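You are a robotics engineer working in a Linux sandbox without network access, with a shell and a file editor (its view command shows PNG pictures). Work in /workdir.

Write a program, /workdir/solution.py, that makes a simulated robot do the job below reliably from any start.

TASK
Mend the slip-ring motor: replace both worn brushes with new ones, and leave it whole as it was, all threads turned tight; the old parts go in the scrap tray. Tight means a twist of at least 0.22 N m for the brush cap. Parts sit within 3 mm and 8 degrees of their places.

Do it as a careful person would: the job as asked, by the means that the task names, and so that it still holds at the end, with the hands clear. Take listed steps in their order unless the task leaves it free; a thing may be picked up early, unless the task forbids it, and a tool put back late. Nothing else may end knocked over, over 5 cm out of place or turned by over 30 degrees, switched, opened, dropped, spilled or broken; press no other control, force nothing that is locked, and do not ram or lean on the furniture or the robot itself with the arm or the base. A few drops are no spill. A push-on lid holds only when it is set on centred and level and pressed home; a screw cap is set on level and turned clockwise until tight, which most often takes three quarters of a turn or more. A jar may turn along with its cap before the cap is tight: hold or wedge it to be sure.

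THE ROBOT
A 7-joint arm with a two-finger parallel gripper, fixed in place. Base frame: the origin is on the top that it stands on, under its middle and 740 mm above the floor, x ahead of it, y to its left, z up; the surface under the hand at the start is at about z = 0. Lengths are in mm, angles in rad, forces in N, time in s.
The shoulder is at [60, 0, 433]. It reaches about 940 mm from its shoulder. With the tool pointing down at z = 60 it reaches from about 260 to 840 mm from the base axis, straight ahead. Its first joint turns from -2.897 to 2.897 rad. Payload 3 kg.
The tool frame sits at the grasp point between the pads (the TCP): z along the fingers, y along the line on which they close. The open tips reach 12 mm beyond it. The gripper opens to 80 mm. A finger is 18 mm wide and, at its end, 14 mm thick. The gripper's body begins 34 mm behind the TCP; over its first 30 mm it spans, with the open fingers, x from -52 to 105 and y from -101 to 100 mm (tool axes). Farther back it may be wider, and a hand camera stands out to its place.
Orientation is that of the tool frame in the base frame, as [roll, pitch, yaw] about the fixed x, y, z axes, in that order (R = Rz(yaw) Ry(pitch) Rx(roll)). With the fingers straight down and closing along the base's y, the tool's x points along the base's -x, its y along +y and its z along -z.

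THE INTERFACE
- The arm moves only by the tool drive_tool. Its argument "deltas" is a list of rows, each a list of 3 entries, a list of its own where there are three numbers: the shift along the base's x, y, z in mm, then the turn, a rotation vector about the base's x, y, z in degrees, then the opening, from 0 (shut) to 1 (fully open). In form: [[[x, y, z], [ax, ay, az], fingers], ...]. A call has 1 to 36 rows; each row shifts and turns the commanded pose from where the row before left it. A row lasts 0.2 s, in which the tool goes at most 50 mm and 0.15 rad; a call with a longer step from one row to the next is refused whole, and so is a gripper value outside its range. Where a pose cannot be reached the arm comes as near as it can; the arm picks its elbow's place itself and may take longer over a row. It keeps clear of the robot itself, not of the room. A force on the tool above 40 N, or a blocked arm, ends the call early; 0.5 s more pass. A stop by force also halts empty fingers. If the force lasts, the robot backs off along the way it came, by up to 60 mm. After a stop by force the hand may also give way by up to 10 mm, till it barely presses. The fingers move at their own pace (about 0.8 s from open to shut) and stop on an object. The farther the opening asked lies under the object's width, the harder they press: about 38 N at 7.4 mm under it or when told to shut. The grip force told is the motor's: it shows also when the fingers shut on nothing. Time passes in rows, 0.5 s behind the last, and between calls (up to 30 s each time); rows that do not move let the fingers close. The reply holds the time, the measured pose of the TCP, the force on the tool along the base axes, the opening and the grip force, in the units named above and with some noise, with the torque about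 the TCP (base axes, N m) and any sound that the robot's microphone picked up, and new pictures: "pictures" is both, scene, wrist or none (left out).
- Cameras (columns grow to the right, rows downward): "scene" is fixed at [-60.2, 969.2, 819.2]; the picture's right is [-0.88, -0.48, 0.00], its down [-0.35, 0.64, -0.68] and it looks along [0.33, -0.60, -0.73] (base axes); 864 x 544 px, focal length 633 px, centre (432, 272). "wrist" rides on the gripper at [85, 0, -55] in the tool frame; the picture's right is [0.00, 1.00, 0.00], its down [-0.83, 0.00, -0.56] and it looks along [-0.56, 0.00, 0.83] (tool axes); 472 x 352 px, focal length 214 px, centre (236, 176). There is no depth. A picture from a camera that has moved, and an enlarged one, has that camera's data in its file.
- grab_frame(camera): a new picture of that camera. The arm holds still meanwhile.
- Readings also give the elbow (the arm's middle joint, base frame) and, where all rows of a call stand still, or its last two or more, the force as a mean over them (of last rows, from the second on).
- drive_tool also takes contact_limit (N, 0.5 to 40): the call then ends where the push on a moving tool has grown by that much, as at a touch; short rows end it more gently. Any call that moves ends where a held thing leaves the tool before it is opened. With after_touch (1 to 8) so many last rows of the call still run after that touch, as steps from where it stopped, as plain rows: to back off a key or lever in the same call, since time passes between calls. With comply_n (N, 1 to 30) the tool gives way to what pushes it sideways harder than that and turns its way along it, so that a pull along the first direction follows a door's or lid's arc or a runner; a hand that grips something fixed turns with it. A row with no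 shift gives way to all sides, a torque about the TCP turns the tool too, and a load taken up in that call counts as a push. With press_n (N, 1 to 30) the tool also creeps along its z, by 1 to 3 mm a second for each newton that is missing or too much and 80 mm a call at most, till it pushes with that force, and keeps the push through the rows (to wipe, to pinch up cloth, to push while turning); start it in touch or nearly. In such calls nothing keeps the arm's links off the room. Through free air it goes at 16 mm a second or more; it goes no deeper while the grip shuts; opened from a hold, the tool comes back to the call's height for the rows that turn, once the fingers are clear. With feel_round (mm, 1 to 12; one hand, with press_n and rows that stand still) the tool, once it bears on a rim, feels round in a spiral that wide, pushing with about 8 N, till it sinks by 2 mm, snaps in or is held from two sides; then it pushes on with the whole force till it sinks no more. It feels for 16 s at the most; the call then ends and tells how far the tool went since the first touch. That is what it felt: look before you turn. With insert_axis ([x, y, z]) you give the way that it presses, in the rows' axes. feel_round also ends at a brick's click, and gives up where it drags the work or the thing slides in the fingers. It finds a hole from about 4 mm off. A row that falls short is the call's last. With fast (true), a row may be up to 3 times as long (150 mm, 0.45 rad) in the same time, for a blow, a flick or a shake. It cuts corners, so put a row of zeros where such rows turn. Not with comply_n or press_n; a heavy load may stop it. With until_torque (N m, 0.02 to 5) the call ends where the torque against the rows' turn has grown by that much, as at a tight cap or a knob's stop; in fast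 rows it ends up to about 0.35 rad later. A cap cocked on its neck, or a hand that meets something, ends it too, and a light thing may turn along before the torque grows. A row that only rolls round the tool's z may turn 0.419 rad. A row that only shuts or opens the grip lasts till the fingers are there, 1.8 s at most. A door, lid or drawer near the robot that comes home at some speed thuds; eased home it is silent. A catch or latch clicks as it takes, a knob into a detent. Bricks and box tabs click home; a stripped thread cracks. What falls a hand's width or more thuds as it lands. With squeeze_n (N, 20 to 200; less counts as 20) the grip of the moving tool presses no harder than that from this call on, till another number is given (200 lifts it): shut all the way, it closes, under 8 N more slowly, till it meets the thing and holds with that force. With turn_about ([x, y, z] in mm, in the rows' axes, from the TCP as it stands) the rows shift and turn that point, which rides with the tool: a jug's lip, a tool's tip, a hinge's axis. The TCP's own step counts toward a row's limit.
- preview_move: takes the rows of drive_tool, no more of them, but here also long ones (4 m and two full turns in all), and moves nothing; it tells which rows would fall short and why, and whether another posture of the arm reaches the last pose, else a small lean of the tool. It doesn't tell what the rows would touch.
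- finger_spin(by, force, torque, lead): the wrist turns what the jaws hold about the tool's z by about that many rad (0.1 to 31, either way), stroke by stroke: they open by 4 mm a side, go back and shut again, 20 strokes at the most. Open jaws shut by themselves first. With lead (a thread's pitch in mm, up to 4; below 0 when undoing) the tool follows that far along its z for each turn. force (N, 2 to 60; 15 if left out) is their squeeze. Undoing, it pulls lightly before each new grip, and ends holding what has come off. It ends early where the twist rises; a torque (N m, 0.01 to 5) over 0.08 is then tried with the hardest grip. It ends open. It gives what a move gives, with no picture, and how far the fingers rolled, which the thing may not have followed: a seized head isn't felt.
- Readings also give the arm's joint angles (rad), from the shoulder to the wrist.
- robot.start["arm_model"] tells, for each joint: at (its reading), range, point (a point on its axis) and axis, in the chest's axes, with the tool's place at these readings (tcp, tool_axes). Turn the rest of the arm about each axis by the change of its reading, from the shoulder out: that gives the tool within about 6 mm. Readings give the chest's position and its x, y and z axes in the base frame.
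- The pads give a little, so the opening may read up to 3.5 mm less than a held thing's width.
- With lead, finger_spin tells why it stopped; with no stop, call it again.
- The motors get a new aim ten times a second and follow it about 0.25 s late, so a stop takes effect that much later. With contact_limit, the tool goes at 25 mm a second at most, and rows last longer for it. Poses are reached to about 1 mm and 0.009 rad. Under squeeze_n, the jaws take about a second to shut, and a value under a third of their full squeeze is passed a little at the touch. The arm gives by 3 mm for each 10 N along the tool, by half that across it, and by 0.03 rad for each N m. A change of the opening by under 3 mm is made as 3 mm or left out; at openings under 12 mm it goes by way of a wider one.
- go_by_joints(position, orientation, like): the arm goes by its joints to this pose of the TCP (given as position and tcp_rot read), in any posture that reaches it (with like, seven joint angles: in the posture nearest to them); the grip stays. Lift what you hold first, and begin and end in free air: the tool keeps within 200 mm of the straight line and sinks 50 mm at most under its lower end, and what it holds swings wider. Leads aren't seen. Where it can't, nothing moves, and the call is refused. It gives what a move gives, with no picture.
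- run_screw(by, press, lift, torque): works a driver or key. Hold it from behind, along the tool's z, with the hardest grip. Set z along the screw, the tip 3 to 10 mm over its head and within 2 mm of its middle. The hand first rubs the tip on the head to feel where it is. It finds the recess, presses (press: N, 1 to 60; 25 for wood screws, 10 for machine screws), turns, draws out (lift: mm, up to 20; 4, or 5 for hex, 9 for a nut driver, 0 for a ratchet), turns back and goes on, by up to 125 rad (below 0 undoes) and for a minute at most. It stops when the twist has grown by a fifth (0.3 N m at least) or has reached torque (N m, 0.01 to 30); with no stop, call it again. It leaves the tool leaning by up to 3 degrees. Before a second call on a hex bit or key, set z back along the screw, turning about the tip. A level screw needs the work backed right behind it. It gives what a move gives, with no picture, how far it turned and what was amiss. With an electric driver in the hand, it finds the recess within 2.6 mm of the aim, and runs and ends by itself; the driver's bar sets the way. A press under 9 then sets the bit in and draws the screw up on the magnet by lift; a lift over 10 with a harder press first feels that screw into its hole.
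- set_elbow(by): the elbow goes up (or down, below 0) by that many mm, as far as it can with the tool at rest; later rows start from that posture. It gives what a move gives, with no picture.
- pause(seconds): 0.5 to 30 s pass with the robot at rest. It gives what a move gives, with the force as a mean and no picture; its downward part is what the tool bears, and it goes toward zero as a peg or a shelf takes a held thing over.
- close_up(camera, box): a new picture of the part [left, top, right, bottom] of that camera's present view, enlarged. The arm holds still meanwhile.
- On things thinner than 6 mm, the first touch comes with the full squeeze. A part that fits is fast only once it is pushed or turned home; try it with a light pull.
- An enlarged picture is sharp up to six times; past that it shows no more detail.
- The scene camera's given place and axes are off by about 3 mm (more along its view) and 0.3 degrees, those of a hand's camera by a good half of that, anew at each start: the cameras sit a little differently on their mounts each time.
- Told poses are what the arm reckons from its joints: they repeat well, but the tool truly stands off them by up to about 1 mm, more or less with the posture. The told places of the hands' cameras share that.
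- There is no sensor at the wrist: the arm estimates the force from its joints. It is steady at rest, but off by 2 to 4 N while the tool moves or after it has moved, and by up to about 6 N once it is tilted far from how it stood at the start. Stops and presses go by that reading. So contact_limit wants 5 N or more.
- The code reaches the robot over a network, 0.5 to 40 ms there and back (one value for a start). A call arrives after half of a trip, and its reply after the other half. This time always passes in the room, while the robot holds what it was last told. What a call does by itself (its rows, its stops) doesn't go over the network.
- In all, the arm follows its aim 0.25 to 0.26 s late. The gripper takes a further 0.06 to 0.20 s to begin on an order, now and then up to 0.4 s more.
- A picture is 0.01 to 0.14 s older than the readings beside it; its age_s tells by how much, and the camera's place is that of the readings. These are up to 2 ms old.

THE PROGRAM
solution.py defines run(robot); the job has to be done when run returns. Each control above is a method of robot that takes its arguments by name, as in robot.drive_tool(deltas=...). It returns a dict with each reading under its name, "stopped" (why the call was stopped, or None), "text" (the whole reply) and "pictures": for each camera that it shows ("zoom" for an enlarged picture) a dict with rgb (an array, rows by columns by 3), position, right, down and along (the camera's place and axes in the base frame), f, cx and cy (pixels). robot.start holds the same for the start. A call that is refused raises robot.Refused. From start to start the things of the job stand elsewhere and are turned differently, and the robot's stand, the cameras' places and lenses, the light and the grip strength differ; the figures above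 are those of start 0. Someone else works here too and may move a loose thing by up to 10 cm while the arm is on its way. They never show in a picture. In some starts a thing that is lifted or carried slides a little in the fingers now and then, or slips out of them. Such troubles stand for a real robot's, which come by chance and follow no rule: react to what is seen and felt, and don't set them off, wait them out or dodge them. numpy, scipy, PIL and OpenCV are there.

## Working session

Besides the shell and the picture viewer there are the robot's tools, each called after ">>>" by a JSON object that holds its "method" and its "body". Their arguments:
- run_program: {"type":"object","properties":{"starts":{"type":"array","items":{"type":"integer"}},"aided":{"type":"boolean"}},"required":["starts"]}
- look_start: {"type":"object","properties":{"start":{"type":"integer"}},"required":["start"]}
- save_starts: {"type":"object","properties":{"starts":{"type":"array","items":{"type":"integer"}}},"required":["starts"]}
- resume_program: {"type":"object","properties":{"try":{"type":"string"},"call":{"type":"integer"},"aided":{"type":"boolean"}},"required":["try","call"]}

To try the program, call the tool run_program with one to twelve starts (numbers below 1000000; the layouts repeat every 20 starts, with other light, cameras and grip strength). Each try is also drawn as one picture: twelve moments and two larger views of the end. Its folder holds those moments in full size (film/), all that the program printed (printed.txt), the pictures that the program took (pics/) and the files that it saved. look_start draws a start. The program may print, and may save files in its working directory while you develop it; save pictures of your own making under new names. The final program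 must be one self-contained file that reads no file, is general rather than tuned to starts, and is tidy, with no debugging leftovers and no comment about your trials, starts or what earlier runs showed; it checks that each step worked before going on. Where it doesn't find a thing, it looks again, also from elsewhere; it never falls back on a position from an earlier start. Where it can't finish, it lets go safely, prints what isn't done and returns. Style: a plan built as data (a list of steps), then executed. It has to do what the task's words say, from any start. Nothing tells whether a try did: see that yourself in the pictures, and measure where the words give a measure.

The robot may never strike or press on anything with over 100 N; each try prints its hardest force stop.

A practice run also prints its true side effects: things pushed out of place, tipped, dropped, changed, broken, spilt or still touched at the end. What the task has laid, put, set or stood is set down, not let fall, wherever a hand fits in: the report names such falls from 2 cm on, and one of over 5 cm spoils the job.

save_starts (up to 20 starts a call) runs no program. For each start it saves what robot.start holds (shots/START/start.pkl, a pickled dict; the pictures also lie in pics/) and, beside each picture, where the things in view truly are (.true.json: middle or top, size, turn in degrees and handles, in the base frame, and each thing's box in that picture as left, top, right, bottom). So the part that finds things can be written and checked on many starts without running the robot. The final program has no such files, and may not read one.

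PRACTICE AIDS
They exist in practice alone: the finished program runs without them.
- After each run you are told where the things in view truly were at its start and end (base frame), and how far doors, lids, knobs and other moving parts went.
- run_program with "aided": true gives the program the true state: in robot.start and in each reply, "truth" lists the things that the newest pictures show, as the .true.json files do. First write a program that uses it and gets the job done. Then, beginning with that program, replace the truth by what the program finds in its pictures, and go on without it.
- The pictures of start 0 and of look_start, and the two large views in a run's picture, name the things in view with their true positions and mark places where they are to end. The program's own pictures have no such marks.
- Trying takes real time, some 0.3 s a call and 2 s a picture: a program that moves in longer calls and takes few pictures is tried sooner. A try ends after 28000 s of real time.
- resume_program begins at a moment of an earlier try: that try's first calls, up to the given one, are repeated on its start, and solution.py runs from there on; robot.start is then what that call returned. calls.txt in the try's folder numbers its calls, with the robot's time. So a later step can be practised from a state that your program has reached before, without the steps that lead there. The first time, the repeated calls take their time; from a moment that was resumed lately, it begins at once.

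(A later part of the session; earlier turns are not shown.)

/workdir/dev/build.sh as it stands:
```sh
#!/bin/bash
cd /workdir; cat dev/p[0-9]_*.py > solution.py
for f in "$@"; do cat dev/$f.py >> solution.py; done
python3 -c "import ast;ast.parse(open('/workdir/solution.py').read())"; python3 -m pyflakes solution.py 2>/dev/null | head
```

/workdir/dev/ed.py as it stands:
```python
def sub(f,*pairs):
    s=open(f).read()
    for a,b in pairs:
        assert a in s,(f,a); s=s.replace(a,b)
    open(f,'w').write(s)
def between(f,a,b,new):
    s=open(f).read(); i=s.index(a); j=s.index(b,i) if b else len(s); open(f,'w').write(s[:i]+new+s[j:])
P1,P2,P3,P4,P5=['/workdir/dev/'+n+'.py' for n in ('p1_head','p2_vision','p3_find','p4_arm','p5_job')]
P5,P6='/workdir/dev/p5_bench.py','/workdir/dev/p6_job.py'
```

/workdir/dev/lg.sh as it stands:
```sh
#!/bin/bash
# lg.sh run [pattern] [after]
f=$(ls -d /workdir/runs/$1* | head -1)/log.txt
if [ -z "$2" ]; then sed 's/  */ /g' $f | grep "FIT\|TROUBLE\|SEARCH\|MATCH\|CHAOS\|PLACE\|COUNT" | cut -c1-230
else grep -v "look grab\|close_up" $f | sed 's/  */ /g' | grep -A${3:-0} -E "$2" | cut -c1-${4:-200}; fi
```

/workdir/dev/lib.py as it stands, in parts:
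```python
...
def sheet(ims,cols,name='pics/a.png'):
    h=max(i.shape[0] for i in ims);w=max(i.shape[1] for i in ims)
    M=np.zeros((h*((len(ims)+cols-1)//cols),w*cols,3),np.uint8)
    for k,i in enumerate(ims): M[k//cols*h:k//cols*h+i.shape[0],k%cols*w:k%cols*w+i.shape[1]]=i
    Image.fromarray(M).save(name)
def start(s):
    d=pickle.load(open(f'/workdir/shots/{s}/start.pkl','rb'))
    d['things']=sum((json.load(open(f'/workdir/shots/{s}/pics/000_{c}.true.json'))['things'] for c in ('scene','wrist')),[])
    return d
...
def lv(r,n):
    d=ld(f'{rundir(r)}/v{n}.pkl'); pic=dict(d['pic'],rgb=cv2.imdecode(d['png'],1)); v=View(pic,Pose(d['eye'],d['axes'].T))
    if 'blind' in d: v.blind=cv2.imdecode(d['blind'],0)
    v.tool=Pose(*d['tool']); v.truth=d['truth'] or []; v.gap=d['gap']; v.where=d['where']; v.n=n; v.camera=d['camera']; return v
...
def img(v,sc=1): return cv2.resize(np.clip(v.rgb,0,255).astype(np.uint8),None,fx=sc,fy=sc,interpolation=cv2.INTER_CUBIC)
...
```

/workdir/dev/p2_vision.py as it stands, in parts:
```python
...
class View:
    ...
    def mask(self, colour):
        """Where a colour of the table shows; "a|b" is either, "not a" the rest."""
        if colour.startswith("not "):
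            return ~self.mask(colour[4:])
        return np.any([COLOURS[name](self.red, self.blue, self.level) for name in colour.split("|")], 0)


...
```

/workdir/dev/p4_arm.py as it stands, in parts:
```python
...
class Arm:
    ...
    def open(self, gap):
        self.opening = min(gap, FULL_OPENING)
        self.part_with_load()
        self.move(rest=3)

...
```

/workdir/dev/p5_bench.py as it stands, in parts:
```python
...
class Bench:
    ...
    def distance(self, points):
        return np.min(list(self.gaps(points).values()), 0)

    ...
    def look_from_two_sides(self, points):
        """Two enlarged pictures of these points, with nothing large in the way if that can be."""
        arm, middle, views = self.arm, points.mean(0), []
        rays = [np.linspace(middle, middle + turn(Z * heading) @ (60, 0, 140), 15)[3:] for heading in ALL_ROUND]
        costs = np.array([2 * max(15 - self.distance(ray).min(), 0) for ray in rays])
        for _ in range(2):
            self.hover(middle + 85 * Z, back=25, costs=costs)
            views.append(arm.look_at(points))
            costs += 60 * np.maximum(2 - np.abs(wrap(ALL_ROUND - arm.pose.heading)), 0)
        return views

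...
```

```bash
cd /workdir/dev; python3 - <<'E'
exec(open('/workdir/dev/ed.py').read())
sub(P5,("[2 * max(15 - self.distance(ray).min(), 0) for ray in rays]","[2.0 * max(15 - self.distance(ray).min(), 0) for ray in rays]"))
E
./build.sh wrap
```

```text
(no output)
```

>>> {"method": "run_program", "body": {"starts": [20,21,22,23,25,27,29,32,33,36,38,39], "aided": true}}

```text
start 20: the program ran to its end; ended at 483 s after 184 calls; force stops 0; side effects: none; picture: runs/025_start20/film.png
truly, at the start (base frame, mm): new brush middle [320.0, 232.0, 27.0], turned -90.0 degrees; new brush middle [320.0, 188.0, 27.0], turned -90.0 degrees; brush cap middle [310.0, 380.0, 135.0], turned -90.0 degrees; scrap tray top [280.0, 710.0, 6.0], turned -90.0 degrees
truly, at the end (base frame, mm): brush cap middle [310.0, 380.0, 135.0], turned 50.0 degrees; worn brush middle [280.0, 688.0, 29.0], turned -89.0 degrees; worn brush middle [290.0, 724.0, 14.0], turned -137.0 degrees; scrap tray top [280.0, 710.0, 6.0], turned -90.0 degrees; scrap tray middle [280.0, 710.0, 20.0], turned -90.0 degrees; leaflet middle [502.0, 448.0, 133.0], turned -91.0 degrees
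Trouble with 'take the cap off': the part slipped out of the fingers
Trouble with 'take the cap off': the cap does not come off
Trouble with 'scrap the first worn brush': the part slipped out of the fingers
Done.
148s #37 park_cap/unscrew_cap: the cap does not come off

start 21: the program ran to its end; ended at 521 s after 221 calls; force stops 0; side effects: none; picture: runs/025_start21/film.png
truly, at the start (base frame, mm): new brush middle [370.0, 282.0, 27.0], turned -90.0 degrees; new brush middle [370.0, 238.0, 27.0], turned -90.0 degrees; brush cap middle [360.0, 430.0, 135.0], turned -90.0 degrees; scrap tray top [330.0, 760.0, 6.0], turned -90.0 degrees
truly, at the end (base frame, mm): worn brush middle [331.0, 738.0, 29.0], turned -90.0 degrees; worn brush middle [334.0, 768.0, 11.0], turned 112.0 degrees; scrap tray top [330.0, 761.0, 6.0], turned -90.0 degrees; scrap tray middle [330.0, 761.0, 20.0], turned -90.0 degrees
Trouble with 'see both worn brushes in the tray': the worn brush is not found
Trouble with 'see both worn brushes in the tray': the worn brush is not found
Done.
415s #166 gather_scrap/find/look_from_two_sides/hover/easiest: the hand cannot get there
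415s #166 gather_scrap/find/look_from_two_sides/hover/easiest: the hand cannot get there
420s #168 gather_scrap/find: the worn brush is not found
502s #210 gather_scrap/find/look_from_two_sides/hover/easiest: the hand cannot get there
502s #210 gather_scrap/find/look_from_two_sides/hover/easiest: the hand cannot get there
507s #212 gather_scrap/find: the worn brush is not found

start 22: the program ran to its end; ended at 379 s after 146 calls; force stops 0; side effects: none; picture: runs/025_start22/film.png
truly, at the start (base frame, mm): new brush middle [370.0, 232.0, 27.0], turned -90.0 degrees; new brush middle [370.0, 188.0, 27.0], turned -90.0 degrees; brush cap middle [360.0, 380.0, 135.0], turned -90.0 degrees; scrap tray top [330.0, 710.0, 6.0], turned -90.0 degrees
truly, at the end (base frame, mm): brush cap middle [360.0, 380.0, 135.0], turned 80.0 degrees; worn brush middle [331.0, 690.0, 29.0], turned -90.0 degrees; worn brush middle [331.0, 732.0, 29.0], turned -90.0 degrees; scrap tray top [330.0, 710.0, 6.0], turned -90.0 degrees; scrap tray middle [330.0, 710.0, 20.0], turned -90.0 degrees; leaflet middle [610.0, 528.0, 133.0], turned -97.0 degrees
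Done.

start 23: the program ran to its end; ended at 367 s after 143 calls; force stops 0; side effects: none; picture: runs/025_start23/film.png
truly, at the start (base frame, mm): new brush middle [370.0, 182.0, 27.0], turned -90.0 degrees; new brush middle [370.0, 138.0, 27.0], turned -90.0 degrees; brush cap middle [360.0, 330.0, 135.0], turned -90.0 degrees; scrap tray top [330.0, 660.0, 6.0], turned -90.0 degrees
truly, at the end (base frame, mm): worn brush middle [330.0, 638.0, 29.0], turned -90.0 degrees; worn brush middle [331.0, 681.0, 29.0], turned -90.0 degrees; scrap tray top [330.0, 660.0, 6.0], turned -90.0 degrees; scrap tray middle [330.0, 660.0, 20.0], turned -90.0 degrees
Done.

start 25: the program ran to its end; ended at 364 s after 143 calls; force stops 0; side effects: none; picture: runs/025_start25/film.png
truly, at the start (base frame, mm): new brush middle [370.0, 132.0, 27.0], turned -90.0 degrees; new brush middle [370.0, 88.0, 27.0], turned -90.0 degrees; brush cap middle [360.0, 280.0, 135.0], turned -90.0 degrees; scrap tray top [330.0, 610.0, 6.0], turned -90.0 degrees; leaflet middle [614.0, 256.0, 133.0], turned -84.0 degrees
truly, at the end (base frame, mm): brush cap middle [360.0, 280.0, 135.0], turned -131.0 degrees; worn brush middle [330.0, 589.0, 29.0], turned -90.0 degrees; worn brush middle [330.0, 632.0, 29.0], turned -90.0 degrees; scrap tray top [330.0, 610.0, 6.0], turned -90.0 degrees; scrap tray middle [330.0, 610.0, 20.0], turned -90.0 degrees
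Done.

start 27: the program ran to its end; ended at 510 s after 187 calls; force stops 0; side effects: none; picture: runs/025_start27/film.png
truly, at the start (base frame, mm): new brush middle [270.0, 282.0, 27.0], turned -90.0 degrees; new brush middle [270.0, 238.0, 27.0], turned -90.0 degrees; brush cap middle [260.0, 430.0, 135.0], turned -90.0 degrees; scrap tray top [230.0, 760.0, 6.0], turned -90.0 degrees; leaflet middle [528.0, 444.0, 133.0], turned -84.0 degrees; scrap tray middle [230.0, 760.0, 20.0], turned -90.0 degrees
truly, at the end (base frame, mm): brush cap middle [260.0, 430.0, 135.0], turned 113.0 degrees; worn brush middle [229.0, 741.0, 29.0], turned 91.0 degrees; worn brush middle [231.0, 785.0, 29.0], turned 91.0 degrees; scrap tray top [230.0, 760.0, 6.0], turned -90.0 degrees; scrap tray middle [230.0, 760.0, 20.0], turned -90.0 degrees
Trouble with 'take the cap off': the part slipped out of the fingers
Trouble with 'take the cap off': the cap does not come off
Trouble with 'scrap the second worn brush': the part slipped out of the fingers
Done.
148s #36 park_cap/unscrew_cap: the cap does not come off

start 29: the program ran to its end; ended at 361 s after 141 calls; force stops 0; side effects: none; picture: runs/025_start29/film.png
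truly, at the start (base frame, mm): new brush middle [426.0, -97.0, 27.0], turned -135.0 degrees; new brush middle [395.0, -129.0, 27.0], turned -135.0 degrees; brush cap middle [523.0, 14.0, 135.0], turned -135.0 degrees; scrap tray top [735.0, 269.0, 6.0], turned -135.0 degrees; leaflet middle [732.0, -135.0, 133.0], turned -121.0 degrees
truly, at the end (base frame, mm): brush cap middle [523.0, 14.0, 135.0], turned -178.0 degrees; worn brush middle [720.0, 253.0, 29.0], turned -135.0 degrees; worn brush middle [750.0, 284.0, 29.0], turned -135.0 degrees; scrap tray top [735.0, 269.0, 6.0], turned -135.0 degrees; scrap tray middle [735.0, 269.0, 20.0], turned -135.0 degrees; leaflet middle [732.0, -135.0, 133.0], turned -121.0 degrees
Done.

start 32: the program ran to its end; ended at 439 s after 185 calls; force stops 0; side effects: none; picture: runs/025_start32/film.png
truly, at the start (base frame, mm): new brush middle [320.0, 132.0, 27.0], turned -90.0 degrees; new brush middle [320.0, 88.0, 27.0], turned -90.0 degrees; brush cap middle [310.0, 280.0, 135.0], turned -90.0 degrees; scrap tray top [280.0, 610.0, 6.0], turned -90.0 degrees; leaflet middle [515.0, 372.0, 133.0], turned -100.0 degrees
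truly, at the end (base frame, mm): brush cap middle [310.0, 280.0, 135.0], turned -133.0 degrees; worn brush middle [281.0, 590.0, 29.0], turned -90.0 degrees; worn brush middle [281.0, 632.0, 29.0], turned -90.0 degrees; scrap tray top [280.0, 610.0, 6.0], turned -90.0 degrees; scrap tray middle [280.0, 610.0, 20.0], turned -90.0 degrees; leaflet middle [515.0, 372.0, 133.0], turned -100.0 degrees
Trouble with 'screw the cap on': the part slipped out of the fingers
Done.

start 33: the program ran to its end; ended at 409 s after 146 calls; force stops 0; side effects: none; picture: runs/025_start33/film.png
truly, at the start (base frame, mm): new brush middle [699.0, -176.0, 27.0], turned -45.0 degrees; new brush middle [730.0, -207.0, 27.0], turned -45.0 degrees; brush cap middle [587.0, -78.0, 135.0], turned -45.0 degrees; scrap tray top [332.0, 134.0, 6.0], turned -45.0 degrees; leaflet middle [806.0, 21.0, 133.0], turned -29.0 degrees
truly, at the end (base frame, mm): brush cap middle [587.0, -78.0, 135.0], turned -63.0 degrees; worn brush middle [347.0, 120.0, 29.0], turned 135.0 degrees; worn brush middle [315.0, 150.0, 29.0], turned 135.0 degrees; scrap tray top [332.0, 134.0, 6.0], turned -45.0 degrees; scrap tray middle [332.0, 134.0, 20.0], turned -45.0 degrees
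Done.

start 36: the program ran to its end; ended at 219 s after 93 calls; force stops 0; side effects: none; picture: runs/025_start36/film.png
truly, at the start (base frame, mm): new brush middle [182.0, -270.0, 27.0], turned -180.0 degrees; new brush middle [138.0, -270.0, 27.0], turned -180.0 degrees; brush cap middle [330.0, -260.0, 135.0], turned -180.0 degrees; scrap tray top [660.0, -230.0, 6.0], turned -180.0 degrees; leaflet middle [228.0, -453.0, 133.0], turned 176.0 degrees
truly, at the end (base frame, mm): new brush middle [182.0, -270.0, 27.0], turned -180.0 degrees; new brush middle [262.0, -121.0, 5.0], turned -93.0 degrees; brush cap middle [421.0, -60.0, 17.0], turned 0.0 degrees; worn brush middle [660.0, -221.0, 29.0], turned -180.0 degrees; worn brush middle [681.0, -231.0, 29.0], turned -180.0 degrees; scrap tray top [660.0, -230.0, 6.0], turned 180.0 degrees; leaflet middle [228.0, -453.0, 133.0], turned 176.0 degrees
Trouble with 'scrap the second worn brush': the part slipped out of the fingers
Trouble with 'fit the first new brush': the arm does not reach its aim
Trouble with 'fit the first new brush': the arm does not reach its aim
Trouble with 'fit the first new brush': the arm does not reach its aim
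Trouble with 'fit the first new brush': the arm does not reach its aim
Trouble with 'fit the first new brush': the arm does not reach its aim
Not done: fit the first new brush; fit the second new brush; screw the cap on; see both worn brushes in the tray
202s #78 fit_brush/see_held_brush/step_aside/travel: the arm does not reach its aim
204s #79 let_go/feel/shift: the arm does not reach its aim
206s #81 let_go/feel/shift: the arm does not reach its aim
207s #82 fit_brush/see_slots/hover/travel: the arm does not reach its aim
209s #84 let_go/feel/shift: the arm does not reach its aim
210s #85 fit_brush/see_slots/hover/travel: the arm does not reach its aim
212s #87 let_go/feel/shift: the arm does not reach its aim
213s #88 fit_brush/see_slots/hover/travel: the arm does not reach its aim
216s #90 let_go/feel/shift: the arm does not reach its aim
216s #91 fit_brush/see_slots/hover/travel: the arm does not reach its aim
219s #93 let_go/feel/shift: the arm does not reach its aim

start 38: the program ran to its end; ended at 409 s after 160 calls; force stops 0; side effects: none; picture: runs/025_start38/film.png
truly, at the start (base frame, mm): new brush middle [82.0, -320.0, 27.0], turned -180.0 degrees; new brush middle [38.0, -320.0, 27.0], turned -180.0 degrees; brush cap middle [230.0, -310.0, 135.0], turned -180.0 degrees; scrap tray top [560.0, -280.0, 6.0], turned -180.0 degrees; leaflet middle [292.0, -543.0, 133.0], turned -179.0 degrees; scrap tray middle [560.0, -280.0, 20.0], turned -180.0 degrees
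truly, at the end (base frame, mm): brush cap middle [230.0, -310.0, 135.0], turned 47.0 degrees; worn brush middle [541.0, -283.0, 29.0], turned -178.0 degrees; worn brush middle [582.0, -282.0, 29.0], turned -179.0 degrees; scrap tray top [560.0, -280.0, 6.0], turned -180.0 degrees; scrap tray middle [560.0, -280.0, 20.0], turned -180.0 degrees; leaflet middle [292.0, -543.0, 133.0], turned -179.0 degrees
Done.
302s #129 screw_cap_on/park_cap/find_cap/see_upright_cap/measure: the cap is not seen clearly

start 39: the program ran to its end; ended at 376 s after 154 calls; force stops 0; side effects: none; picture: runs/025_start39/film.png
truly, at the start (base frame, mm): new brush middle [182.0, -270.0, 27.0], turned 180.0 degrees; new brush middle [138.0, -270.0, 27.0], turned 180.0 degrees; brush cap middle [330.0, -260.0, 135.0], turned 180.0 degrees; scrap tray top [660.0, -230.0, 6.0], turned 180.0 degrees; scrap tray middle [660.0, -230.0, 20.0], turned 180.0 degrees
truly, at the end (base frame, mm): brush cap middle [330.0, -260.0, 135.0], turned 145.0 degrees; worn brush middle [638.0, -230.0, 29.0], turned 180.0 degrees; worn brush middle [680.0, -230.0, 29.0], turned -180.0 degrees; scrap tray top [660.0, -230.0, 6.0], turned 180.0 degrees; scrap tray middle [660.0, -230.0, 20.0], turned 180.0 degrees; leaflet middle [443.0, -498.0, 133.0], turned -162.0 degrees
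Done.
```

```bash
cd /workdir/dev; ./lg.sh 025_start36 "^#7[2-9]|^#8[0-3]" 0 260; echo; ./lg.sh 025_start20 "unscrew|TROUBLE" 0 260 | head -40
```

```text
#72 185.9 fit_brush/fetch_new_brush/grip_standing_brush/pick/travel p[ 137.2 -269.6 83.6] h0.3 l[0.09 0.23] n4 e[-0.03 -0.11 -0.1 ] F[-0.3, 2.7, 0.3] M0.12 g31.0/0.0 q[0.49 0.08 0.08] 
#73 186.6 fit_brush/fetch_new_brush/grip_standing_brush/pick p[ 137.1 -268.9 72.9] h0.3 l[-0.21 -0.06] n1 e[-0.13 0.59 -0.8 ] F[0.3, 2.4, 1.1] M-0.07 g31.0/0.1 q[ 0.53 -0.02 0.02] 
#74 189.1 fit_brush/fetch_new_brush/grip_standing_brush/pick/feel/shift p[ 136.9 -269.1 46.7] h0.2 l[-0.32 -0.12] n10 e[-0.29 0.21 0.24] F[-0.2, 2.8, 2.0] M-0.02 g31.0/0.1 q[ 0.63 -0.12 -0.05] 
#75 190.8 fit_brush/fetch_new_brush/grip_standing_brush/pick/grip p[ 136.9 -269.1 46.7] h0.2 l[-0.32 -0.12] n3 e[-0.29 0.21 0.24] F[-0.2, 3.0, 2.3] M-0.03 g15.1/36.4 q[ 0.63 -0.12 -0.05] 
#76 193.5 fit_brush/fetch_new_brush/draw_up/feel/shift p[ 137.2 -269. 78.6] h0.2 l[-0.21 -0. ] n11 e[0.01 0.31 0.14] F[-0.2, 3.2, -1.5] M0.03 g15.1/36.5 q[0.51 0. 0.06] 
#77 201.5 fit_brush/step_aside/travel p[ 218.8 -123.6 114.9] h-179.9 l[14.64 18.81] n35 e[-0.28 1.33 -0.1 ] F[-0.3, 1.4, 1.5] M0.05 g15.1/36.7 q[ 0.66 0.46 -3.25] 
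#78 202.3 fit_brush/see_held_brush/step_aside/travel p[ 217.6 -122.9 127. ] h-180.0 l[15.63 20.15] n9 e[-71.52 26.92 -72. ] F[0.8, 1.7, 1.4] M0.07 g15.1/36.5 q[ 0.61 0.3 -3.48] 
--
#79 203.6 let_go/feel/shift p[ 216.6 -122.1 133.6] h-179.9 l[15.52 20.04] n12 e[ -1. 0.8 -28.4] F[-0.2, 3.0, 1.2] M0.06 g15.1/36.6 q[ 0.59 0.32 -3.48] 
--
#80 204.9 let_go/open p[ 216.5 -122.1 133.6] h180.0 l[15.17 19.83] n3 e[-0.1 0. 0. ] F[-0.5, 2.7, 1.1] M0.05 g29.3/0.1 q[ 0.58 0.32 -3.47] 
#81 206.1 let_go/feel/shift p[ 216.8 -122.3 137.3] h-179.9 l[15.06 19.44] n7 e[ -6.57 5.04 -14.37] F[-1.6, 2.5, 0.2] M0.05 g29.3/0.1 q[ 0.57 0.33 -3.48] 
--
#82 206.8 fit_brush/see_slots/hover/travel p[ 216.2 -121.6 138.1] h-179.9 l[15.06 19.44] n12 e[-173.1 138.05 -46.9 ] F[-1.0, 1.7, 0.8] M0.09 g29.3/0.0 q[ 0.56 0.33 -3.48] 
--
#83 208.1 let_go/open p[ 216.2 -121.6 138. ] h-179.9 l[15.06 19.44] n3 e[ 0. 0. -0.1] F[-1.0, 1.7, 0.9] M0.09 g43.2/0.0 q[ 0.56 0.33 -3.48] 

#8 9.4 park_cap/unscrew_cap/grip_cap/pick/open p[308.6 432.6 196.7] h-90.3 l[-0. -0.21] n3 e[-0.1 -0.13 -0.15] F[1.3, 1.5, -1.5] M0.17 g80.0/0.1 q[ 0.34 -0.51 -0.76] 
#9 10.9 park_cap/unscrew_cap/grip_cap/pick/travel p[310.5 379.7 184.3] h-89.9 l[0.29 0.09] n5 e[ 0.65 0.11 -0.04] F[-0.1, 1.0, -1.1] M0.11 g80.0/0.1 q[ 0.27 -0.5 -0.85] 
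#10 11.6 park_cap/unscrew_cap/grip_cap/pick p[309.9 379.2 174. ] h-89.8 l[-0.11 -0.09] n1 e[ 0.05 -0.39 -0.34] F[-1.3, -0.5, -0.6] M0.1 g80.0/0.1 q[ 0.3 -0.47 -0.86] 
#11 14.5 park_cap/unscrew_cap/grip_cap/pick/feel/shift p[309.7 379.3 140.2] h-89.9 l[-0.11 -0.21] n12 e[-0.16 -0.17 0.96] F[-1.3, 1.1, 0.7] M0.09 g80.0/0.1 q[ 0.41 -0.38 -0.96] 
#12 16.0 park_cap/unscrew_cap/grip_cap/pick/grip p[309.9 379.3 140. ] h-89.8 l[-0.11 -0.21] n3 e[ 0.04 -0.17 0.76] F[-2.1, -0.7, 2.9] M0.07 g53.4/41.7 q[ 0.41 -0.38 -0.96] 
#13 80.6 park_cap/unscrew_cap/spin p[310.3 378.9 148.6] h110.8 l[-0.56 0.01] F[1.5, 0.7, -1.9] M0.03 g53.8/26.6 q[ 0.56 0.84 -3.4 ] (-16.057, 6) it has come off its thread and is still held
#14 81.9 park_cap/unscrew_cap/feel/shift p[310.6 379. 159. ] h110.8 l[-0.56 0.01] n4 e[0.3 0.1 0.4] F[-0.5, 0.4, -1.7] M0.01 g53.8/41.9 q[ 0.53 0.88 -3.43] 
#15 83.1 park_cap/unscrew_cap/shift p[310.7 379. 194.3] h110.7 l[-0.51 -0.1 ] n3 e[0.4 0.1 0.7] F[-0.2, -1.1, -0.8] M-0.01 g24.0/0.0 q[ 0.47 1.04 -3.51] stopped in row 3: the held thing left the tool; the commanded pose is now the measured one
TROUBLE park_cap/unscrew_cap/shift ('the part slipped out of the fingers',)
--
#32 110.6 park_cap/unscrew_cap/grip_cap/pick/open p[309.7 434.1 200.6] h-89.8 l[ 0. -0.09] n3 e[ 0.01 -0.09 -0.46] F[-1.0, 0.0, -0.9] M0.26 g78.0/0.1 q[ 0.28 0.02 -0.51] 
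#33 112.1 park_cap/unscrew_cap/grip_cap/pick/travel p[310.7 379.6 189.7] h-89.9 l[ 0. -0.09] n5 e[ 0.48 -0.08 -0.05] F[-0.8, -1.2, 0.2] M0.3 g78.0/0.1 q[ 0.22 0.02 -0.57] 
#34 112.8 park_cap/unscrew_cap/grip_cap/pick p[310.3 379.4 179.9] h-89.8 l[-0.11 -0.09] n1 e[ 0.08 -0.28 0.15] F[-1.0, 0.2, 0.4] M0.25 g78.0/0.1 q[ 0.25 0.02 -0.57] 
#35 115.7 park_cap/unscrew_cap/grip_cap/pick/feel/shift p[310.6 379.8 144.9] h-89.9 l[-0.11 -0.09] n12 e[0.36 0.21 0.11] F[-0.3, 0.0, 0.6] M0.21 g78.0/0.1 q[ 0.35 0.02 -0.56] 
#36 117.2 park_cap/unscrew_cap/grip_cap/pick/grip p[310.3 379.8 145. ] h-90.2 l[-0.11 -0.09] n3 e[0.06 0.21 0.21] F[-0.5, 0.2, 0.8] M0.19 g53.6/42.1 q[ 0.35 0.02 -0.56] 
#37 147.7 park_cap/unscrew_cap/spin p[310.5 378.9 148.9] h-60.0 l[-0. 0.24] F[-1.2, -0.9, 0.6] M-0.1 g67.8/0.0 q[ 0.36 0.25 -0.89] (-3.648, 4) the twist at the wrist rose to the torque asked for
TROUBLE park_cap/unscrew_cap ('the cap does not come off',)
--
#49 167.6 park_cap/unscrew_cap/grip_cap/pick/open p[309.7 434.2 201.9] h-90.0 l[-0.17 -0.09] n3 e[-0.07 0.07 0.43] F[0.8, 0.0, -1.4] M0.27 g79.8/0.0 q[ 0.3 0.39 -0.34] 
#50 169.2 park_cap/unscrew_cap/grip_cap/pick/travel p[310.8 379.8 189.9] h-90.0 l[-0.17 -0.02] n5 e[ 0.28 0.39 -0.06] F[0.7, -0.7, 0.6] M0.24 g79.8/0.1 q[ 0.24 0.38 -0.41] 
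#51 169.9 park_cap/unscrew_cap/grip_cap/pick p[310.9 380.2 180. ] h-90.0 l[-0.17 -0.09] n1 e[0.38 0.79 0.04] F[-1.6, -0.2, -1.7] M0.25 g79.8/0.1 q[ 0.27 0.36 -0.38] 
#52 172.8 park_cap/unscrew_cap/grip_cap/pick/feel/shift p[310.5 379.9 145.2] h-90.0 l[-0.17 -0.09] n12 e[-0.13 0.25 0.23] F[-0.7, -0.6, -1.0] M0.2 g79.8/0.1 q[ 0.37 0.26 -0.33] 
#53 174.3 park_cap/unscrew_cap/grip_cap/pick/grip p[310.4 380. 145.3] h-90.0 l[-0.17 -0.09] n3 e[-0.23 0.35 0.33] F[-0.5, -0.5, -0.8] M0.18 g53.6/42.2 q[ 0.37 0.26 -0.33] 
#54 197.6 park_cap/unscrew_cap/spin p[310.6 380.8 153.6] h109.1 l[ 0.28 -0.12] F[-0.4, 0.1, -1.4] M-0.09 g53.4/25.0 q[ 0.6 0.92 -3.33] (-6.632, 3) it has come off its thread and is still held
#55 198.9 park_cap/unscrew_cap/feel/shift p[310.7 381.1 163.8] h109.1 l[ 0.28 -0.12] n4 e[0.1 0.3 0.2] F[1.7, -0.7, -0.5] M-0.11 g53.4/41.8 q[ 0.58 0.96 -3.36] 
#56 200.0 park_cap/unscrew_cap/shift p[310.3 380.9 199.4] h109.1 l[ 0.28 -0.12] n3 e[-0.3 0.1 0.8] F[0.1, 0.0, -1.5] M-0.09 g53.2/41.8 q[ 0.5 1.11 -3.44] 
--
TROUBLE scrap_brush/lay_in_tray/put/travel ('the part slipped out of the fingers',)
```

View /workdir/runs/025_start36/film.png

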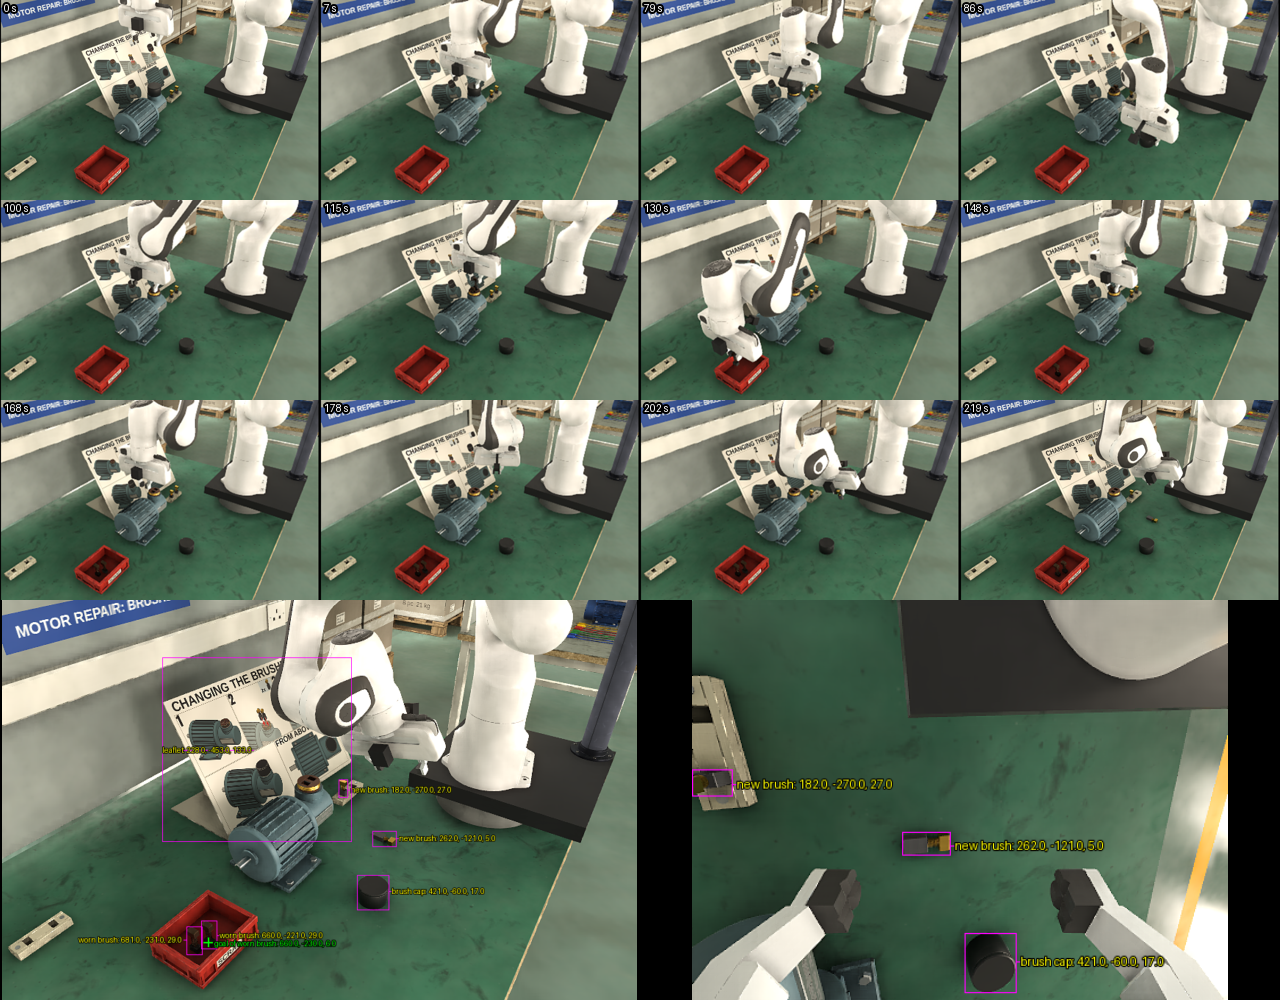

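```bash
cd /workdir/runs/025_start36; ls | grep -v pkl; sed -n 76,82p calls.txt | cut -c1-300; cd /workdir; python3 - <<'E'
exec(open('/workdir/dev/lib.py').read())
d=start(36); print(np.array(d['arm_model']['range']))
E
```

```text
calls.txt
film
film.png
log.txt
pics
printed.txt
solution.py
76 193.5 s drive_tool
77 201.5 s drive_tool
78 202.3 s drive_tool
79 203.6 s drive_tool
80 204.9 s drive_tool
81 206.1 s drive_tool
82 206.8 s drive_tool
[[-2.86  2.86]
 [-1.73  1.73]
 [-2.86  2.86]
 [ 0.1   3.04]
 [-2.86  2.86]
 [-0.58  3.12]
 [-3.65  2.08]]
```

```bash
cd /workdir/dev; ./lg.sh 025_start21 | grep -A200 "COUNT" | cut -c1-200 | head -40; ./lg.sh 025_start20 | grep COUNT;  grep -h COUNT ../runs/025*/log.txt | tr '\n' ' '
```

```text
 COUNT 1 v31
 MATCH rust v[37, 38, 39] s0.54 centre[370.66 257.06 16.51] axis[-0.01 -0.99 -0.14] | new brush [360.0, 420.0, 125.0] yaw -90.0 tilt 0 1.3s
 PLACE worn brush q0.62 centre[368.93 257.65 16.15] axis[ 0.01 -0.99 -0.11] | new brush [360.0, 420.0, 125.0] yaw -90.0 tilt 0
 MATCH rust v[37, 40, 41] s0.56 centre[369.68 263.66 10.79] axis[0.13 0.99 0.11] | new brush [360.0, 420.0, 125.0] yaw -90.0 tilt 0 1.4s
 PLACE worn brush q0.66 centre[370.45 264.95 9.06] axis[ 0.02 1. -0. ] | new brush [360.0, 420.0, 125.0] yaw -90.0 tilt 0
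TROUBLE gather_scrap/find/look_from_two_sides/hover/easiest ('the hand cannot get there',)
TROUBLE gather_scrap/find/look_from_two_sides/hover/easiest ('the hand cannot get there',)
TROUBLE gather_scrap/find ('the worn brush is not found',)
 SEARCH tray v44 s1.00 p[330.69 758.79] h-90.1 | scrap tray [330.0, 761.0, 6.0] yaw -90.0 tilt None 0.1s
 COUNT 1 v45
 MATCH rust v[49, 50, 51] s0.57 centre[370.11 255.03 11.83] axis[ 0.09 -0.97 -0.22] | new brush [360.0, 420.0, 125.0] yaw -90.0 tilt 0 1.4s
 PLACE worn brush q0.67 centre[371.04 254.56 11.1 ] axis[ 0.02 -1. -0.07] | new brush [360.0, 420.0, 125.0] yaw -90.0 tilt 0
 MATCH rust v[49, 52, 53] s0.50 centre[374.94 264.05 8.83] axis[-0.05 1. 0.06] | new brush [360.0, 420.0, 125.0] yaw -90.0 tilt 0 1.3s
 PLACE worn brush q0.66 centre[371.25 265.07 8.48] axis[ 0. 1. -0.] | new brush [360.0, 420.0, 125.0] yaw -90.0 tilt 0
 MATCH rust v[54, 55, 56] s0.46 centre[353.8 810.16 44.19] axis[-0.56 -0.79 0.26] | worn brush [334.0, 768.0, 11.0] yaw 112.0 tilt 90 1.4s
 PLACE worn brush q0.81 centre[369.44 820.34 8.44] axis[ 0. 0. -1.] | worn brush [334.0, 768.0, 11.0] yaw 112.0 tilt 90
 MATCH rust v[57, 58, 59] s0.46 centre[370.27 256.01 10.17] axis[ 0.12 -0.98 0.14] | new brush [360.0, 420.0, 125.0] yaw -90.0 tilt 0 1.2s
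 PLACE worn brush q0.62 centre[368.6 253.8 9.12] axis[-0. -1. -0.03] | new brush [360.0, 420.0, 125.0] yaw -90.0 tilt 0
 MATCH rust v[57, 60, 61] s0.54 centre[371.25 262.46 13.58] axis[-0.05 1. 0.05] | new brush [360.0, 420.0, 125.0] yaw -90.0 tilt 0 1.2s
 PLACE worn brush q0.70 centre[370.98 265.07 9.15] axis[ 0.01 1. -0. ] | new brush [360.0, 420.0, 125.0] yaw -90.0 tilt 0
TROUBLE gather_scrap/find/look_from_two_sides/hover/easiest ('the hand cannot get there',)
TROUBLE gather_scrap/find/look_from_two_sides/hover/easiest ('the hand cannot get there',)
TROUBLE gather_scrap/find ('the worn brush is not found',)
 SEARCH tray v64 s1.00 p[329.66 760.76] h-90.2 | scrap tray [330.0, 761.0, 6.0] yaw -90.0 tilt None 0.1s
 COUNT 2 v65
 COUNT 2 v40
   COUNT 2 v40    COUNT 1 v31    COUNT 1 v45    COUNT 2 v65    COUNT 2 v31    COUNT 2 v31    COUNT 2 v31    COUNT 2 v40    COUNT 2 v31    COUNT 2 v40    COUNT 3 v31    COUNT 3 v35    COUNT 2 v31 
```

```bash
cd /workdir; python3 - <<'E'
exec(open('/workdir/dev/lib.py').read())
ims=[]
for r,n in [('025_start21',31),('025_start21',45),('025_start21',65),('025_start20',40),('025_start33',31),('025_start38',35)]:
    v=lv(r,n); im=img(v); m=np.zeros_like(im); m[v.mask('carbon')]=(128,128,128); m[v.mask('rust')]=(200,100,0); m[v.mask('tray')]=(255,0,0)
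    print(im.shape, v.focal)
    ims+= [cv2.resize(im,(472,352)),cv2.resize(m,(472,352))]
sheet(ims,4)
E
```

```text
(352, 472, 3) 537.8
(352, 472, 3) 537.1
(352, 472, 3) 666.3
(352, 472, 3) 580.3
(352, 472, 3) 505.4
(352, 472, 3) 467.4
```

View /workdir/pics/a.png

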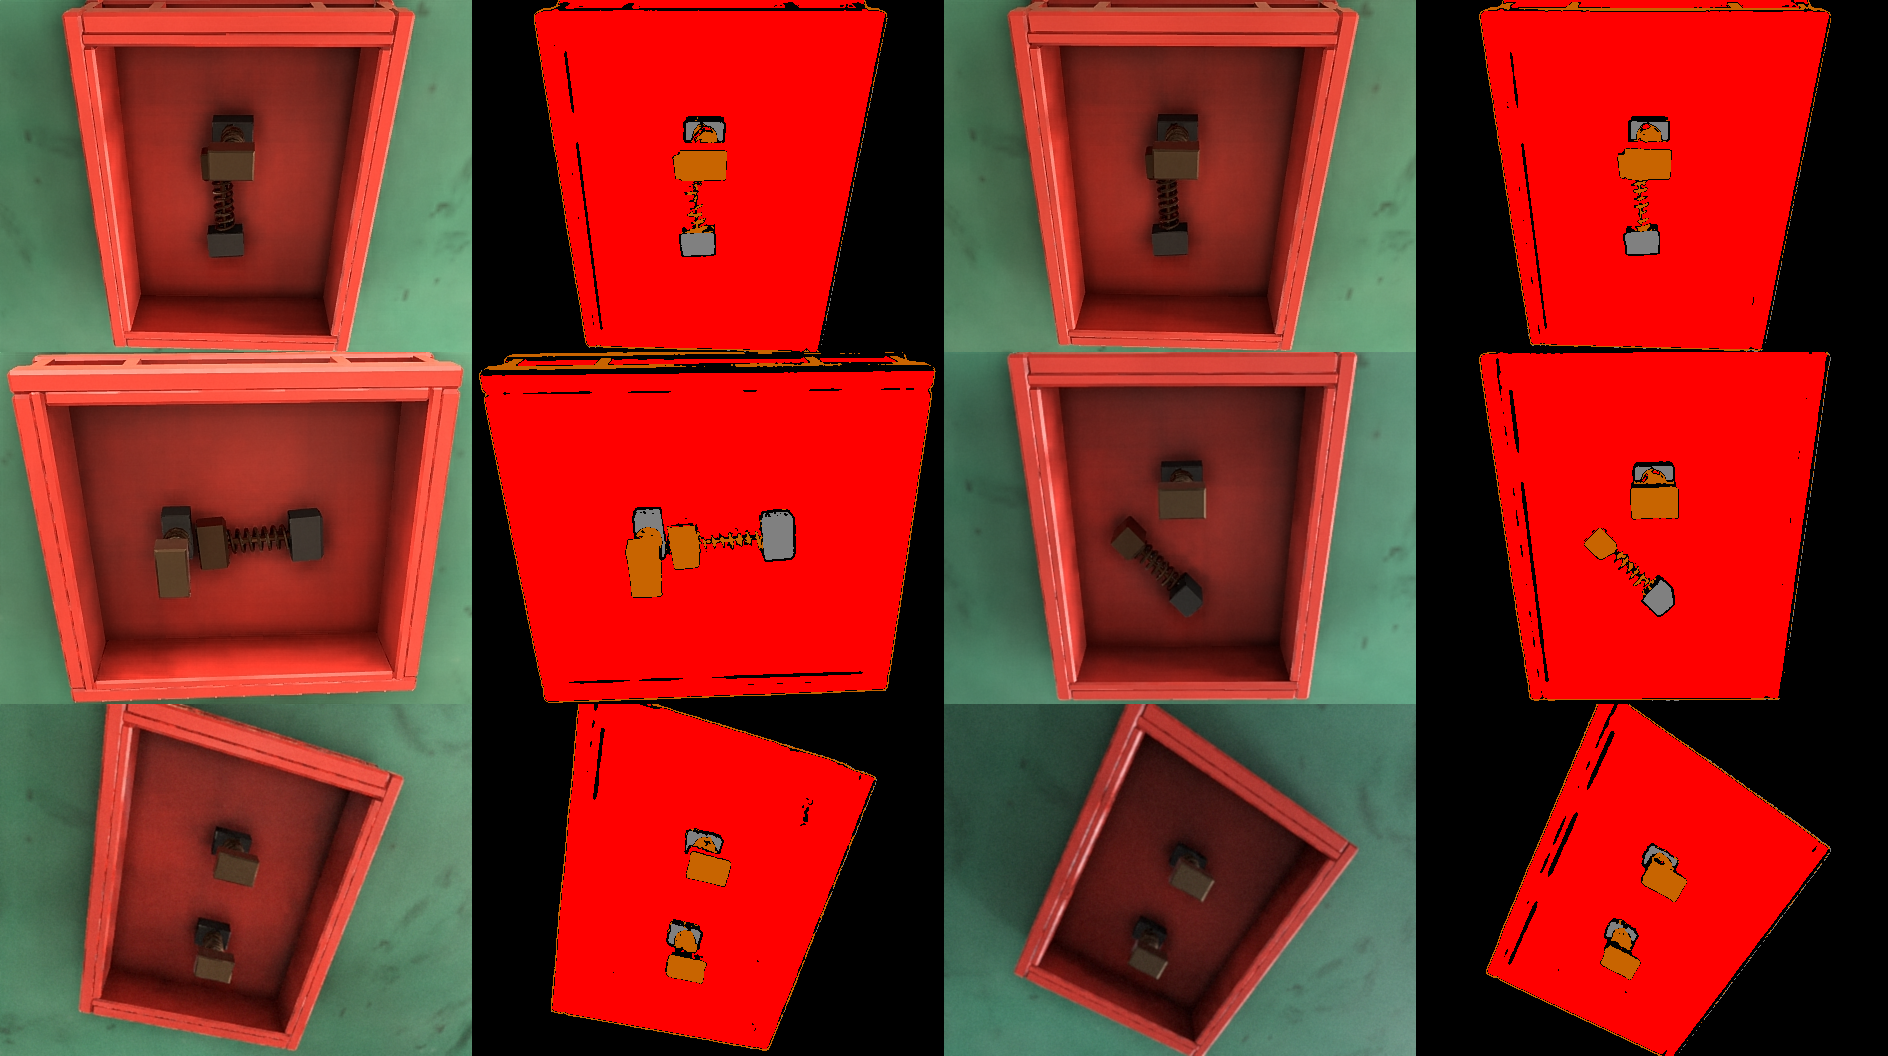

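```bash
cd /workdir/dev; ./lg.sh 025_start20 | sed -n 8,32p | cut -c1-220; ./lg.sh 025_start27 "unscrew_cap/spin|unscrew_cap/shift|unscrew_cap/feel|unscrew_cap/grip_cap/pick/grip" 0 260;  ./lg.sh 025_start27 | sed -n 8,22p | cut -c1-220
```

```text
 SEARCH tray v4 s0.95 p[274.83 703.58] h-89.9 | scrap tray [280.0, 710.0, 6.0] yaw -90.0 tilt None 0.1s
 SEARCH brass v5 s0.88 p[320.45 185.45] h-67.9 | new brush [320.0, 188.0, 27.0] yaw -90.0 tilt 0 0.1s
 FIT cap_shape v6 q0.88 p[309.85 379.59 150.34] h0.0 moved[ 1.1 1.84 -1.66] [0. 0. 0.] | brush cap [310.0, 380.0, 135.0] yaw -90.0 tilt 0 0.0s
TROUBLE park_cap/unscrew_cap/shift ('the part slipped out of the fingers',)
 MATCH black v[7, 8, 9] s1.00 centre[311.3 377.9 144.06] axis[-0.18 -0.05 -0.98] | brush cap [310.0, 380.0, 140.0] yaw 109.0 tilt 0 1.4s
 PLACE cap q0.77 centre[309.73 379.24 139.75] axis[ 0. 0. -1.] | brush cap [310.0, 380.0, 140.0] yaw 109.0 tilt 0
 FIT cap_shape v10 q0.85 p[310.22 379.68 155.75] h0.0 moved[ 0.49 0.44 -0.51] [0. 0. 0.] | brush cap [310.0, 380.0, 140.0] yaw 109.0 tilt 0 0.0s
TROUBLE park_cap/unscrew_cap ('the cap does not come off',)
 MATCH black v[11, 12, 13] s0.99 centre[311.97 379.57 143.97] axis[-0.07 0.2 -0.98] | brush cap [310.0, 380.0, 140.0] yaw 108.0 tilt 0 1.4s
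 PLACE cap q0.76 centre[309.8 379.06 139.82] axis[ 0. 0. -1.] | brush cap [310.0, 380.0, 140.0] yaw 108.0 tilt 0
 FIT cap_shape v14 q0.88 p[310.52 379.41 155.96] h0.0 moved[ 0.72 0.35 -0.36] [0. 0. 0.] | brush cap [310.0, 380.0, 140.0] yaw 108.0 tilt 0 0.0s
 FIT cap_shape v15 q0.75 p[129.58 356.45 32.01] h0.0 moved[-0.42 -3.55 -0.99] [0. 0. 0.] | brush cap [128.0, 357.0, 17.0] yaw -88.0 tilt 0 0.0s
 FIT holder_shape v16 q0.56 p[310.77 379.01 130.99] h90.2 moved[ 0.92 -0.57 0.99] [0. 0. 0.24] | worn brush [310.0, 370.0, 125.0] yaw -90.0 tilt 0 0.1s
 SEARCH tray v17 s1.00 p[280.97 708.26] h-89.6 | scrap tray [280.0, 710.0, 6.0] yaw -90.0 tilt None 0.1s
TROUBLE scrap_brush/lay_in_tray/put/travel ('the part slipped out of the fingers',)
 FIT holder_shape v18 q0.73 p[310.68 378.98 130.87] h90.1 moved[-0.08 -0.03 0.87] [ 0. 0. -0.19] | worn brush [310.0, 390.0, 125.0] yaw -90.0 tilt 0 0.1s
 FIT holder_shape v19 q0.72 p[310.95 378.82 130.72] h90.0 moved[ 0.27 -0.16 0.72] [ 0. 0. -0.08] | worn brush [310.0, 390.0, 125.0] yaw -90.0 tilt 0 0.1s
 SEARCH tray v20 s1.00 p[281.63 708.58] h-89.5 | scrap tray [280.0, 710.0, 6.0] yaw -90.0 tilt None 0.1s
 FIT holder_shape v21 q0.89 p[310.63 378.92 130.95] h90.0 moved[-0.32 0.1 0.95] [ 0. 0. -0.] | new brush [320.0, 232.0, 27.0] yaw -90.0 tilt 0 0.0s
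 MATCH brass v[22, 23, 24] s0.85 centre[320.1 187.64 26.41] axis[ 0.01 0.02 -1. ] | new brush [320.0, 188.0, 27.0] yaw -90.0 tilt 0 1.3s
 PLACE new brush q0.65 centre[319.98 186.72 27.68] axis[ 0. 0. -1.] | new brush [320.0, 188.0, 27.0] yaw -90.0 tilt 0
 FIT brush_shape v25 q0.77 p[320.59 187.62 49.65] h-90.2 moved[ 0.6 0.91 -1.03] [ 0. 0. -0.44] | new brush [320.0, 188.0, 27.0] yaw -90.0 tilt 0 0.0s
 FIT brush_shape v26 q0.97 p[201.26 338.51 203.77] h-90.0 moved[ 0.47 -0. 1.52] [ 0.43 -0. -0. ] in tool [ 0.08 -0.16 -4.47] [ 0.03 -0.43 -0.01] | new brush [201.0, 340.0, 180.0] yaw -90.0 tilt 0 0.0s
 FIT holder_shape v27 q0.87 p[310.6 378.41 130.95] h90.1 moved[-0.03 -0.52 0. ] [0. 0. 0.11] | new brush [310.0, 390.0, 178.0] yaw -90.0 tilt 0 0.0s
 FIT holder_shape v28 q0.75 p[310.45 378.99 131.14] h90.3 moved[-0.19 0.06 1.14] [0. 0. 0.29] | new brush [310.0, 390.0, 125.0] yaw -90.0 tilt 0 0.0s
#12 16.6 park_cap/unscrew_cap/grip_cap/pick/grip p[260.2 429.8 139.9] h-90.0 l[-0.11 -0.09] n3 e[0.37 0.28 0.29] F[-0.2, -1.2, 3.2] M0.12 g53.6/23.6 q[ 0.41 -0.15 -0.58] 
#13 78.9 park_cap/unscrew_cap/spin p[260.1 429.5 150.2] h120.4 l[-0.75 0.26] F[0.5, -1.0, -0.7] M-0.08 g53.6/24.1 q[ 0.66 0.92 -3.4 ] (-16.232, 6) it has come off its thread and is still held
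#14 80.2 park_cap/unscrew_cap/feel/shift p[260.2 429.5 160.1] h120.4 l[-0.75 0.26] n4 e[ 0.1 0. -0.1] F[0.2, -0.9, 0.0] M-0.18 g53.6/24.3 q[ 0.64 0.95 -3.42] 
#15 81.3 park_cap/unscrew_cap/shift p[260.3 429.3 195.8] h120.4 l[-0.6 0.22] n3 e[ 0.2 -0.2 0.6] F[0.3, 0.3, -0.1] M-0.06 g15.5/0.1 q[ 0.56 1.08 -3.49] stopped in row 3: the held thing left the tool; the commanded pose is now the measured one
TROUBLE park_cap/unscrew_cap/shift ('the part slipped out of the fingers',)
--
#35 116.3 park_cap/unscrew_cap/grip_cap/pick/grip p[260.2 430.8 144.9] h-90.1 l[0.23 0.21] n3 e[0.14 0.66 0.37] F[-0.4, -0.5, 2.9] M-0.09 g53.6/23.8 q[ 0.4 -0.23 -0.65] 
#36 148.0 park_cap/unscrew_cap/spin p[259.5 429.6 149.3] h-7.8 l[-0.11 -0.16] F[0.5, -1.4, 0.3] M0.02 g68.0/0.0 q[ 0.39 0.26 -1.64] (-3.91, 4) it turns too hard, or the strokes slip, at about 0.71 N m
--
#52 173.2 park_cap/unscrew_cap/grip_cap/pick/grip p[260.1 429.2 145.6] h-90.1 l[0.23 0.21] n3 e[-0.19 -0.35 0.77] F[-1.6, -1.4, 2.7] M0.02 g53.6/24.0 q[ 0.39 0.2 -0.26] 
#53 206.9 park_cap/unscrew_cap/spin p[260.7 429.7 156.1] h119.2 l[ 0.3 -0.07] F[0.6, -0.4, 0.4] M-0.07 g53.3/24.1 q[ 0.64 0.92 -3.38] (-6.807, 5) it has come off its thread and is still held
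#54 208.2 park_cap/unscrew_cap/feel/shift p[260.3 430. 166.6] h119.2 l[ 0.3 -0.07] n4 e[-0.4 0.3 0.5] F[0.7, -0.2, -0.7] M-0.07 g53.3/23.6 q[ 0.61 0.96 -3.4 ] 
#55 209.3 park_cap/unscrew_cap/shift p[260.2 429.6 201.2] h119.2 l[ 0.3 -0.07] n3 e[-0.5 -0.1 0.1] F[-0.5, -1.5, 0.8] M-0.05 g53.3/24.3 q[ 0.54 1.1 -3.48] 
 SEARCH tray v4 s1.00 p[222.95 751.84] h-90.6 | scrap tray [230.0, 760.0, 6.0] yaw -90.0 tilt None 0.1s
 SEARCH brass v5 s0.88 p[271.76 237.14] h-81.7 | new brush [270.0, 238.0, 27.0] yaw -90.0 tilt 0 0.1s
 FIT cap_shape v6 q0.89 p[259.89 429.48 150.61] h0.0 moved[-0.11 0.98 -1.39] [0. 0. 0.] | brush cap [260.0, 430.0, 135.0] yaw -90.0 tilt 0 0.0s
TROUBLE park_cap/unscrew_cap/shift ('the part slipped out of the fingers',)
 MATCH black v[7, 8, 9] s0.99 centre[260.09 427.62 143.43] axis[0.09 0.02 1. ] | brush cap [260.0, 430.0, 140.0] yaw 120.0 tilt 0 1.5s
 PLACE cap q0.77 centre[259.89 429.06 139.05] axis[ 0. 0. -1.] | brush cap [260.0, 430.0, 140.0] yaw 120.0 tilt 0
 FIT cap_shape v10 q0.80 p[259.91 429.95 155.5 ] h0.0 moved[ 0.02 0.88 -0.05] [0. 0. 0.] | brush cap [260.0, 430.0, 140.0] yaw 120.0 tilt 0 0.0s
TROUBLE park_cap/unscrew_cap ('the cap does not come off',)
 MATCH black v[11, 12, 13] s1.00 centre[260.07 430.02 140.23] axis[ 0.12 -0.07 0.99] | brush cap [260.0, 430.0, 140.0] yaw 121.0 tilt 0 1.4s
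 PLACE cap q0.85 centre[259.65 429.07 138.6 ] axis[ 0. 0. -1.] | brush cap [260.0, 430.0, 140.0] yaw 121.0 tilt 0
 FIT cap_shape v14 q0.91 p[260.15 429.58 155.72] h0.0 moved[0.5 0.51 0.62] [0. 0. 0.] | brush cap [260.0, 430.0, 140.0] yaw 121.0 tilt 0 0.0s
 FIT cap_shape v15 q0.94 p[111.3 368.45 31.89] h0.0 moved[ 1.3 -1.55 -1.11] [0. 0. 0.] | brush cap [111.0, 369.0, 17.0] yaw 3.0 tilt 0 0.0s
 FIT holder_shape v16 q0.62 p[259.88 429.14 130.61] h90.0 moved[-0. -0.34 0.61] [0. 0. 0.05] | worn brush [260.0, 420.0, 125.0] yaw -90.0 tilt 0 0.1s
 SEARCH tray v17 s1.00 p[231.98 758.25] h-89.2 | scrap tray [230.0, 760.0, 6.0] yaw -90.0 tilt None 0.1s
 FIT holder_shape v18 q0.77 p[259.85 429.08 130.66] h90.0 moved[-0.03 -0.06 0.66] [ 0. 0. -0.] | worn brush [260.0, 440.0, 125.0] yaw -90.0 tilt 0 0.1s
```

```bash
cd /workdir/dev; cat > x3.py <<'E'

def run(robot):
    print(robot.start['joint angles'], robot.start['elbow'])
    for rows in ([[[0,0,10],[0,0,0],0]]*9, [[[10,-4,0],[0,0,0],0]]*9, [[[0,0,0],[-2,-2.5,0],0]]*6, [[[0,0,0],[0,0,5],0]]*6,[[[0,0,0],[0,0,-5],0]]*6):
        r=robot.preview_move(deltas=rows); print(rows[0], r['text'][:500], [k for k in r if k not in robot.start])
E
./build.sh x3
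```

```text
(no output)
```

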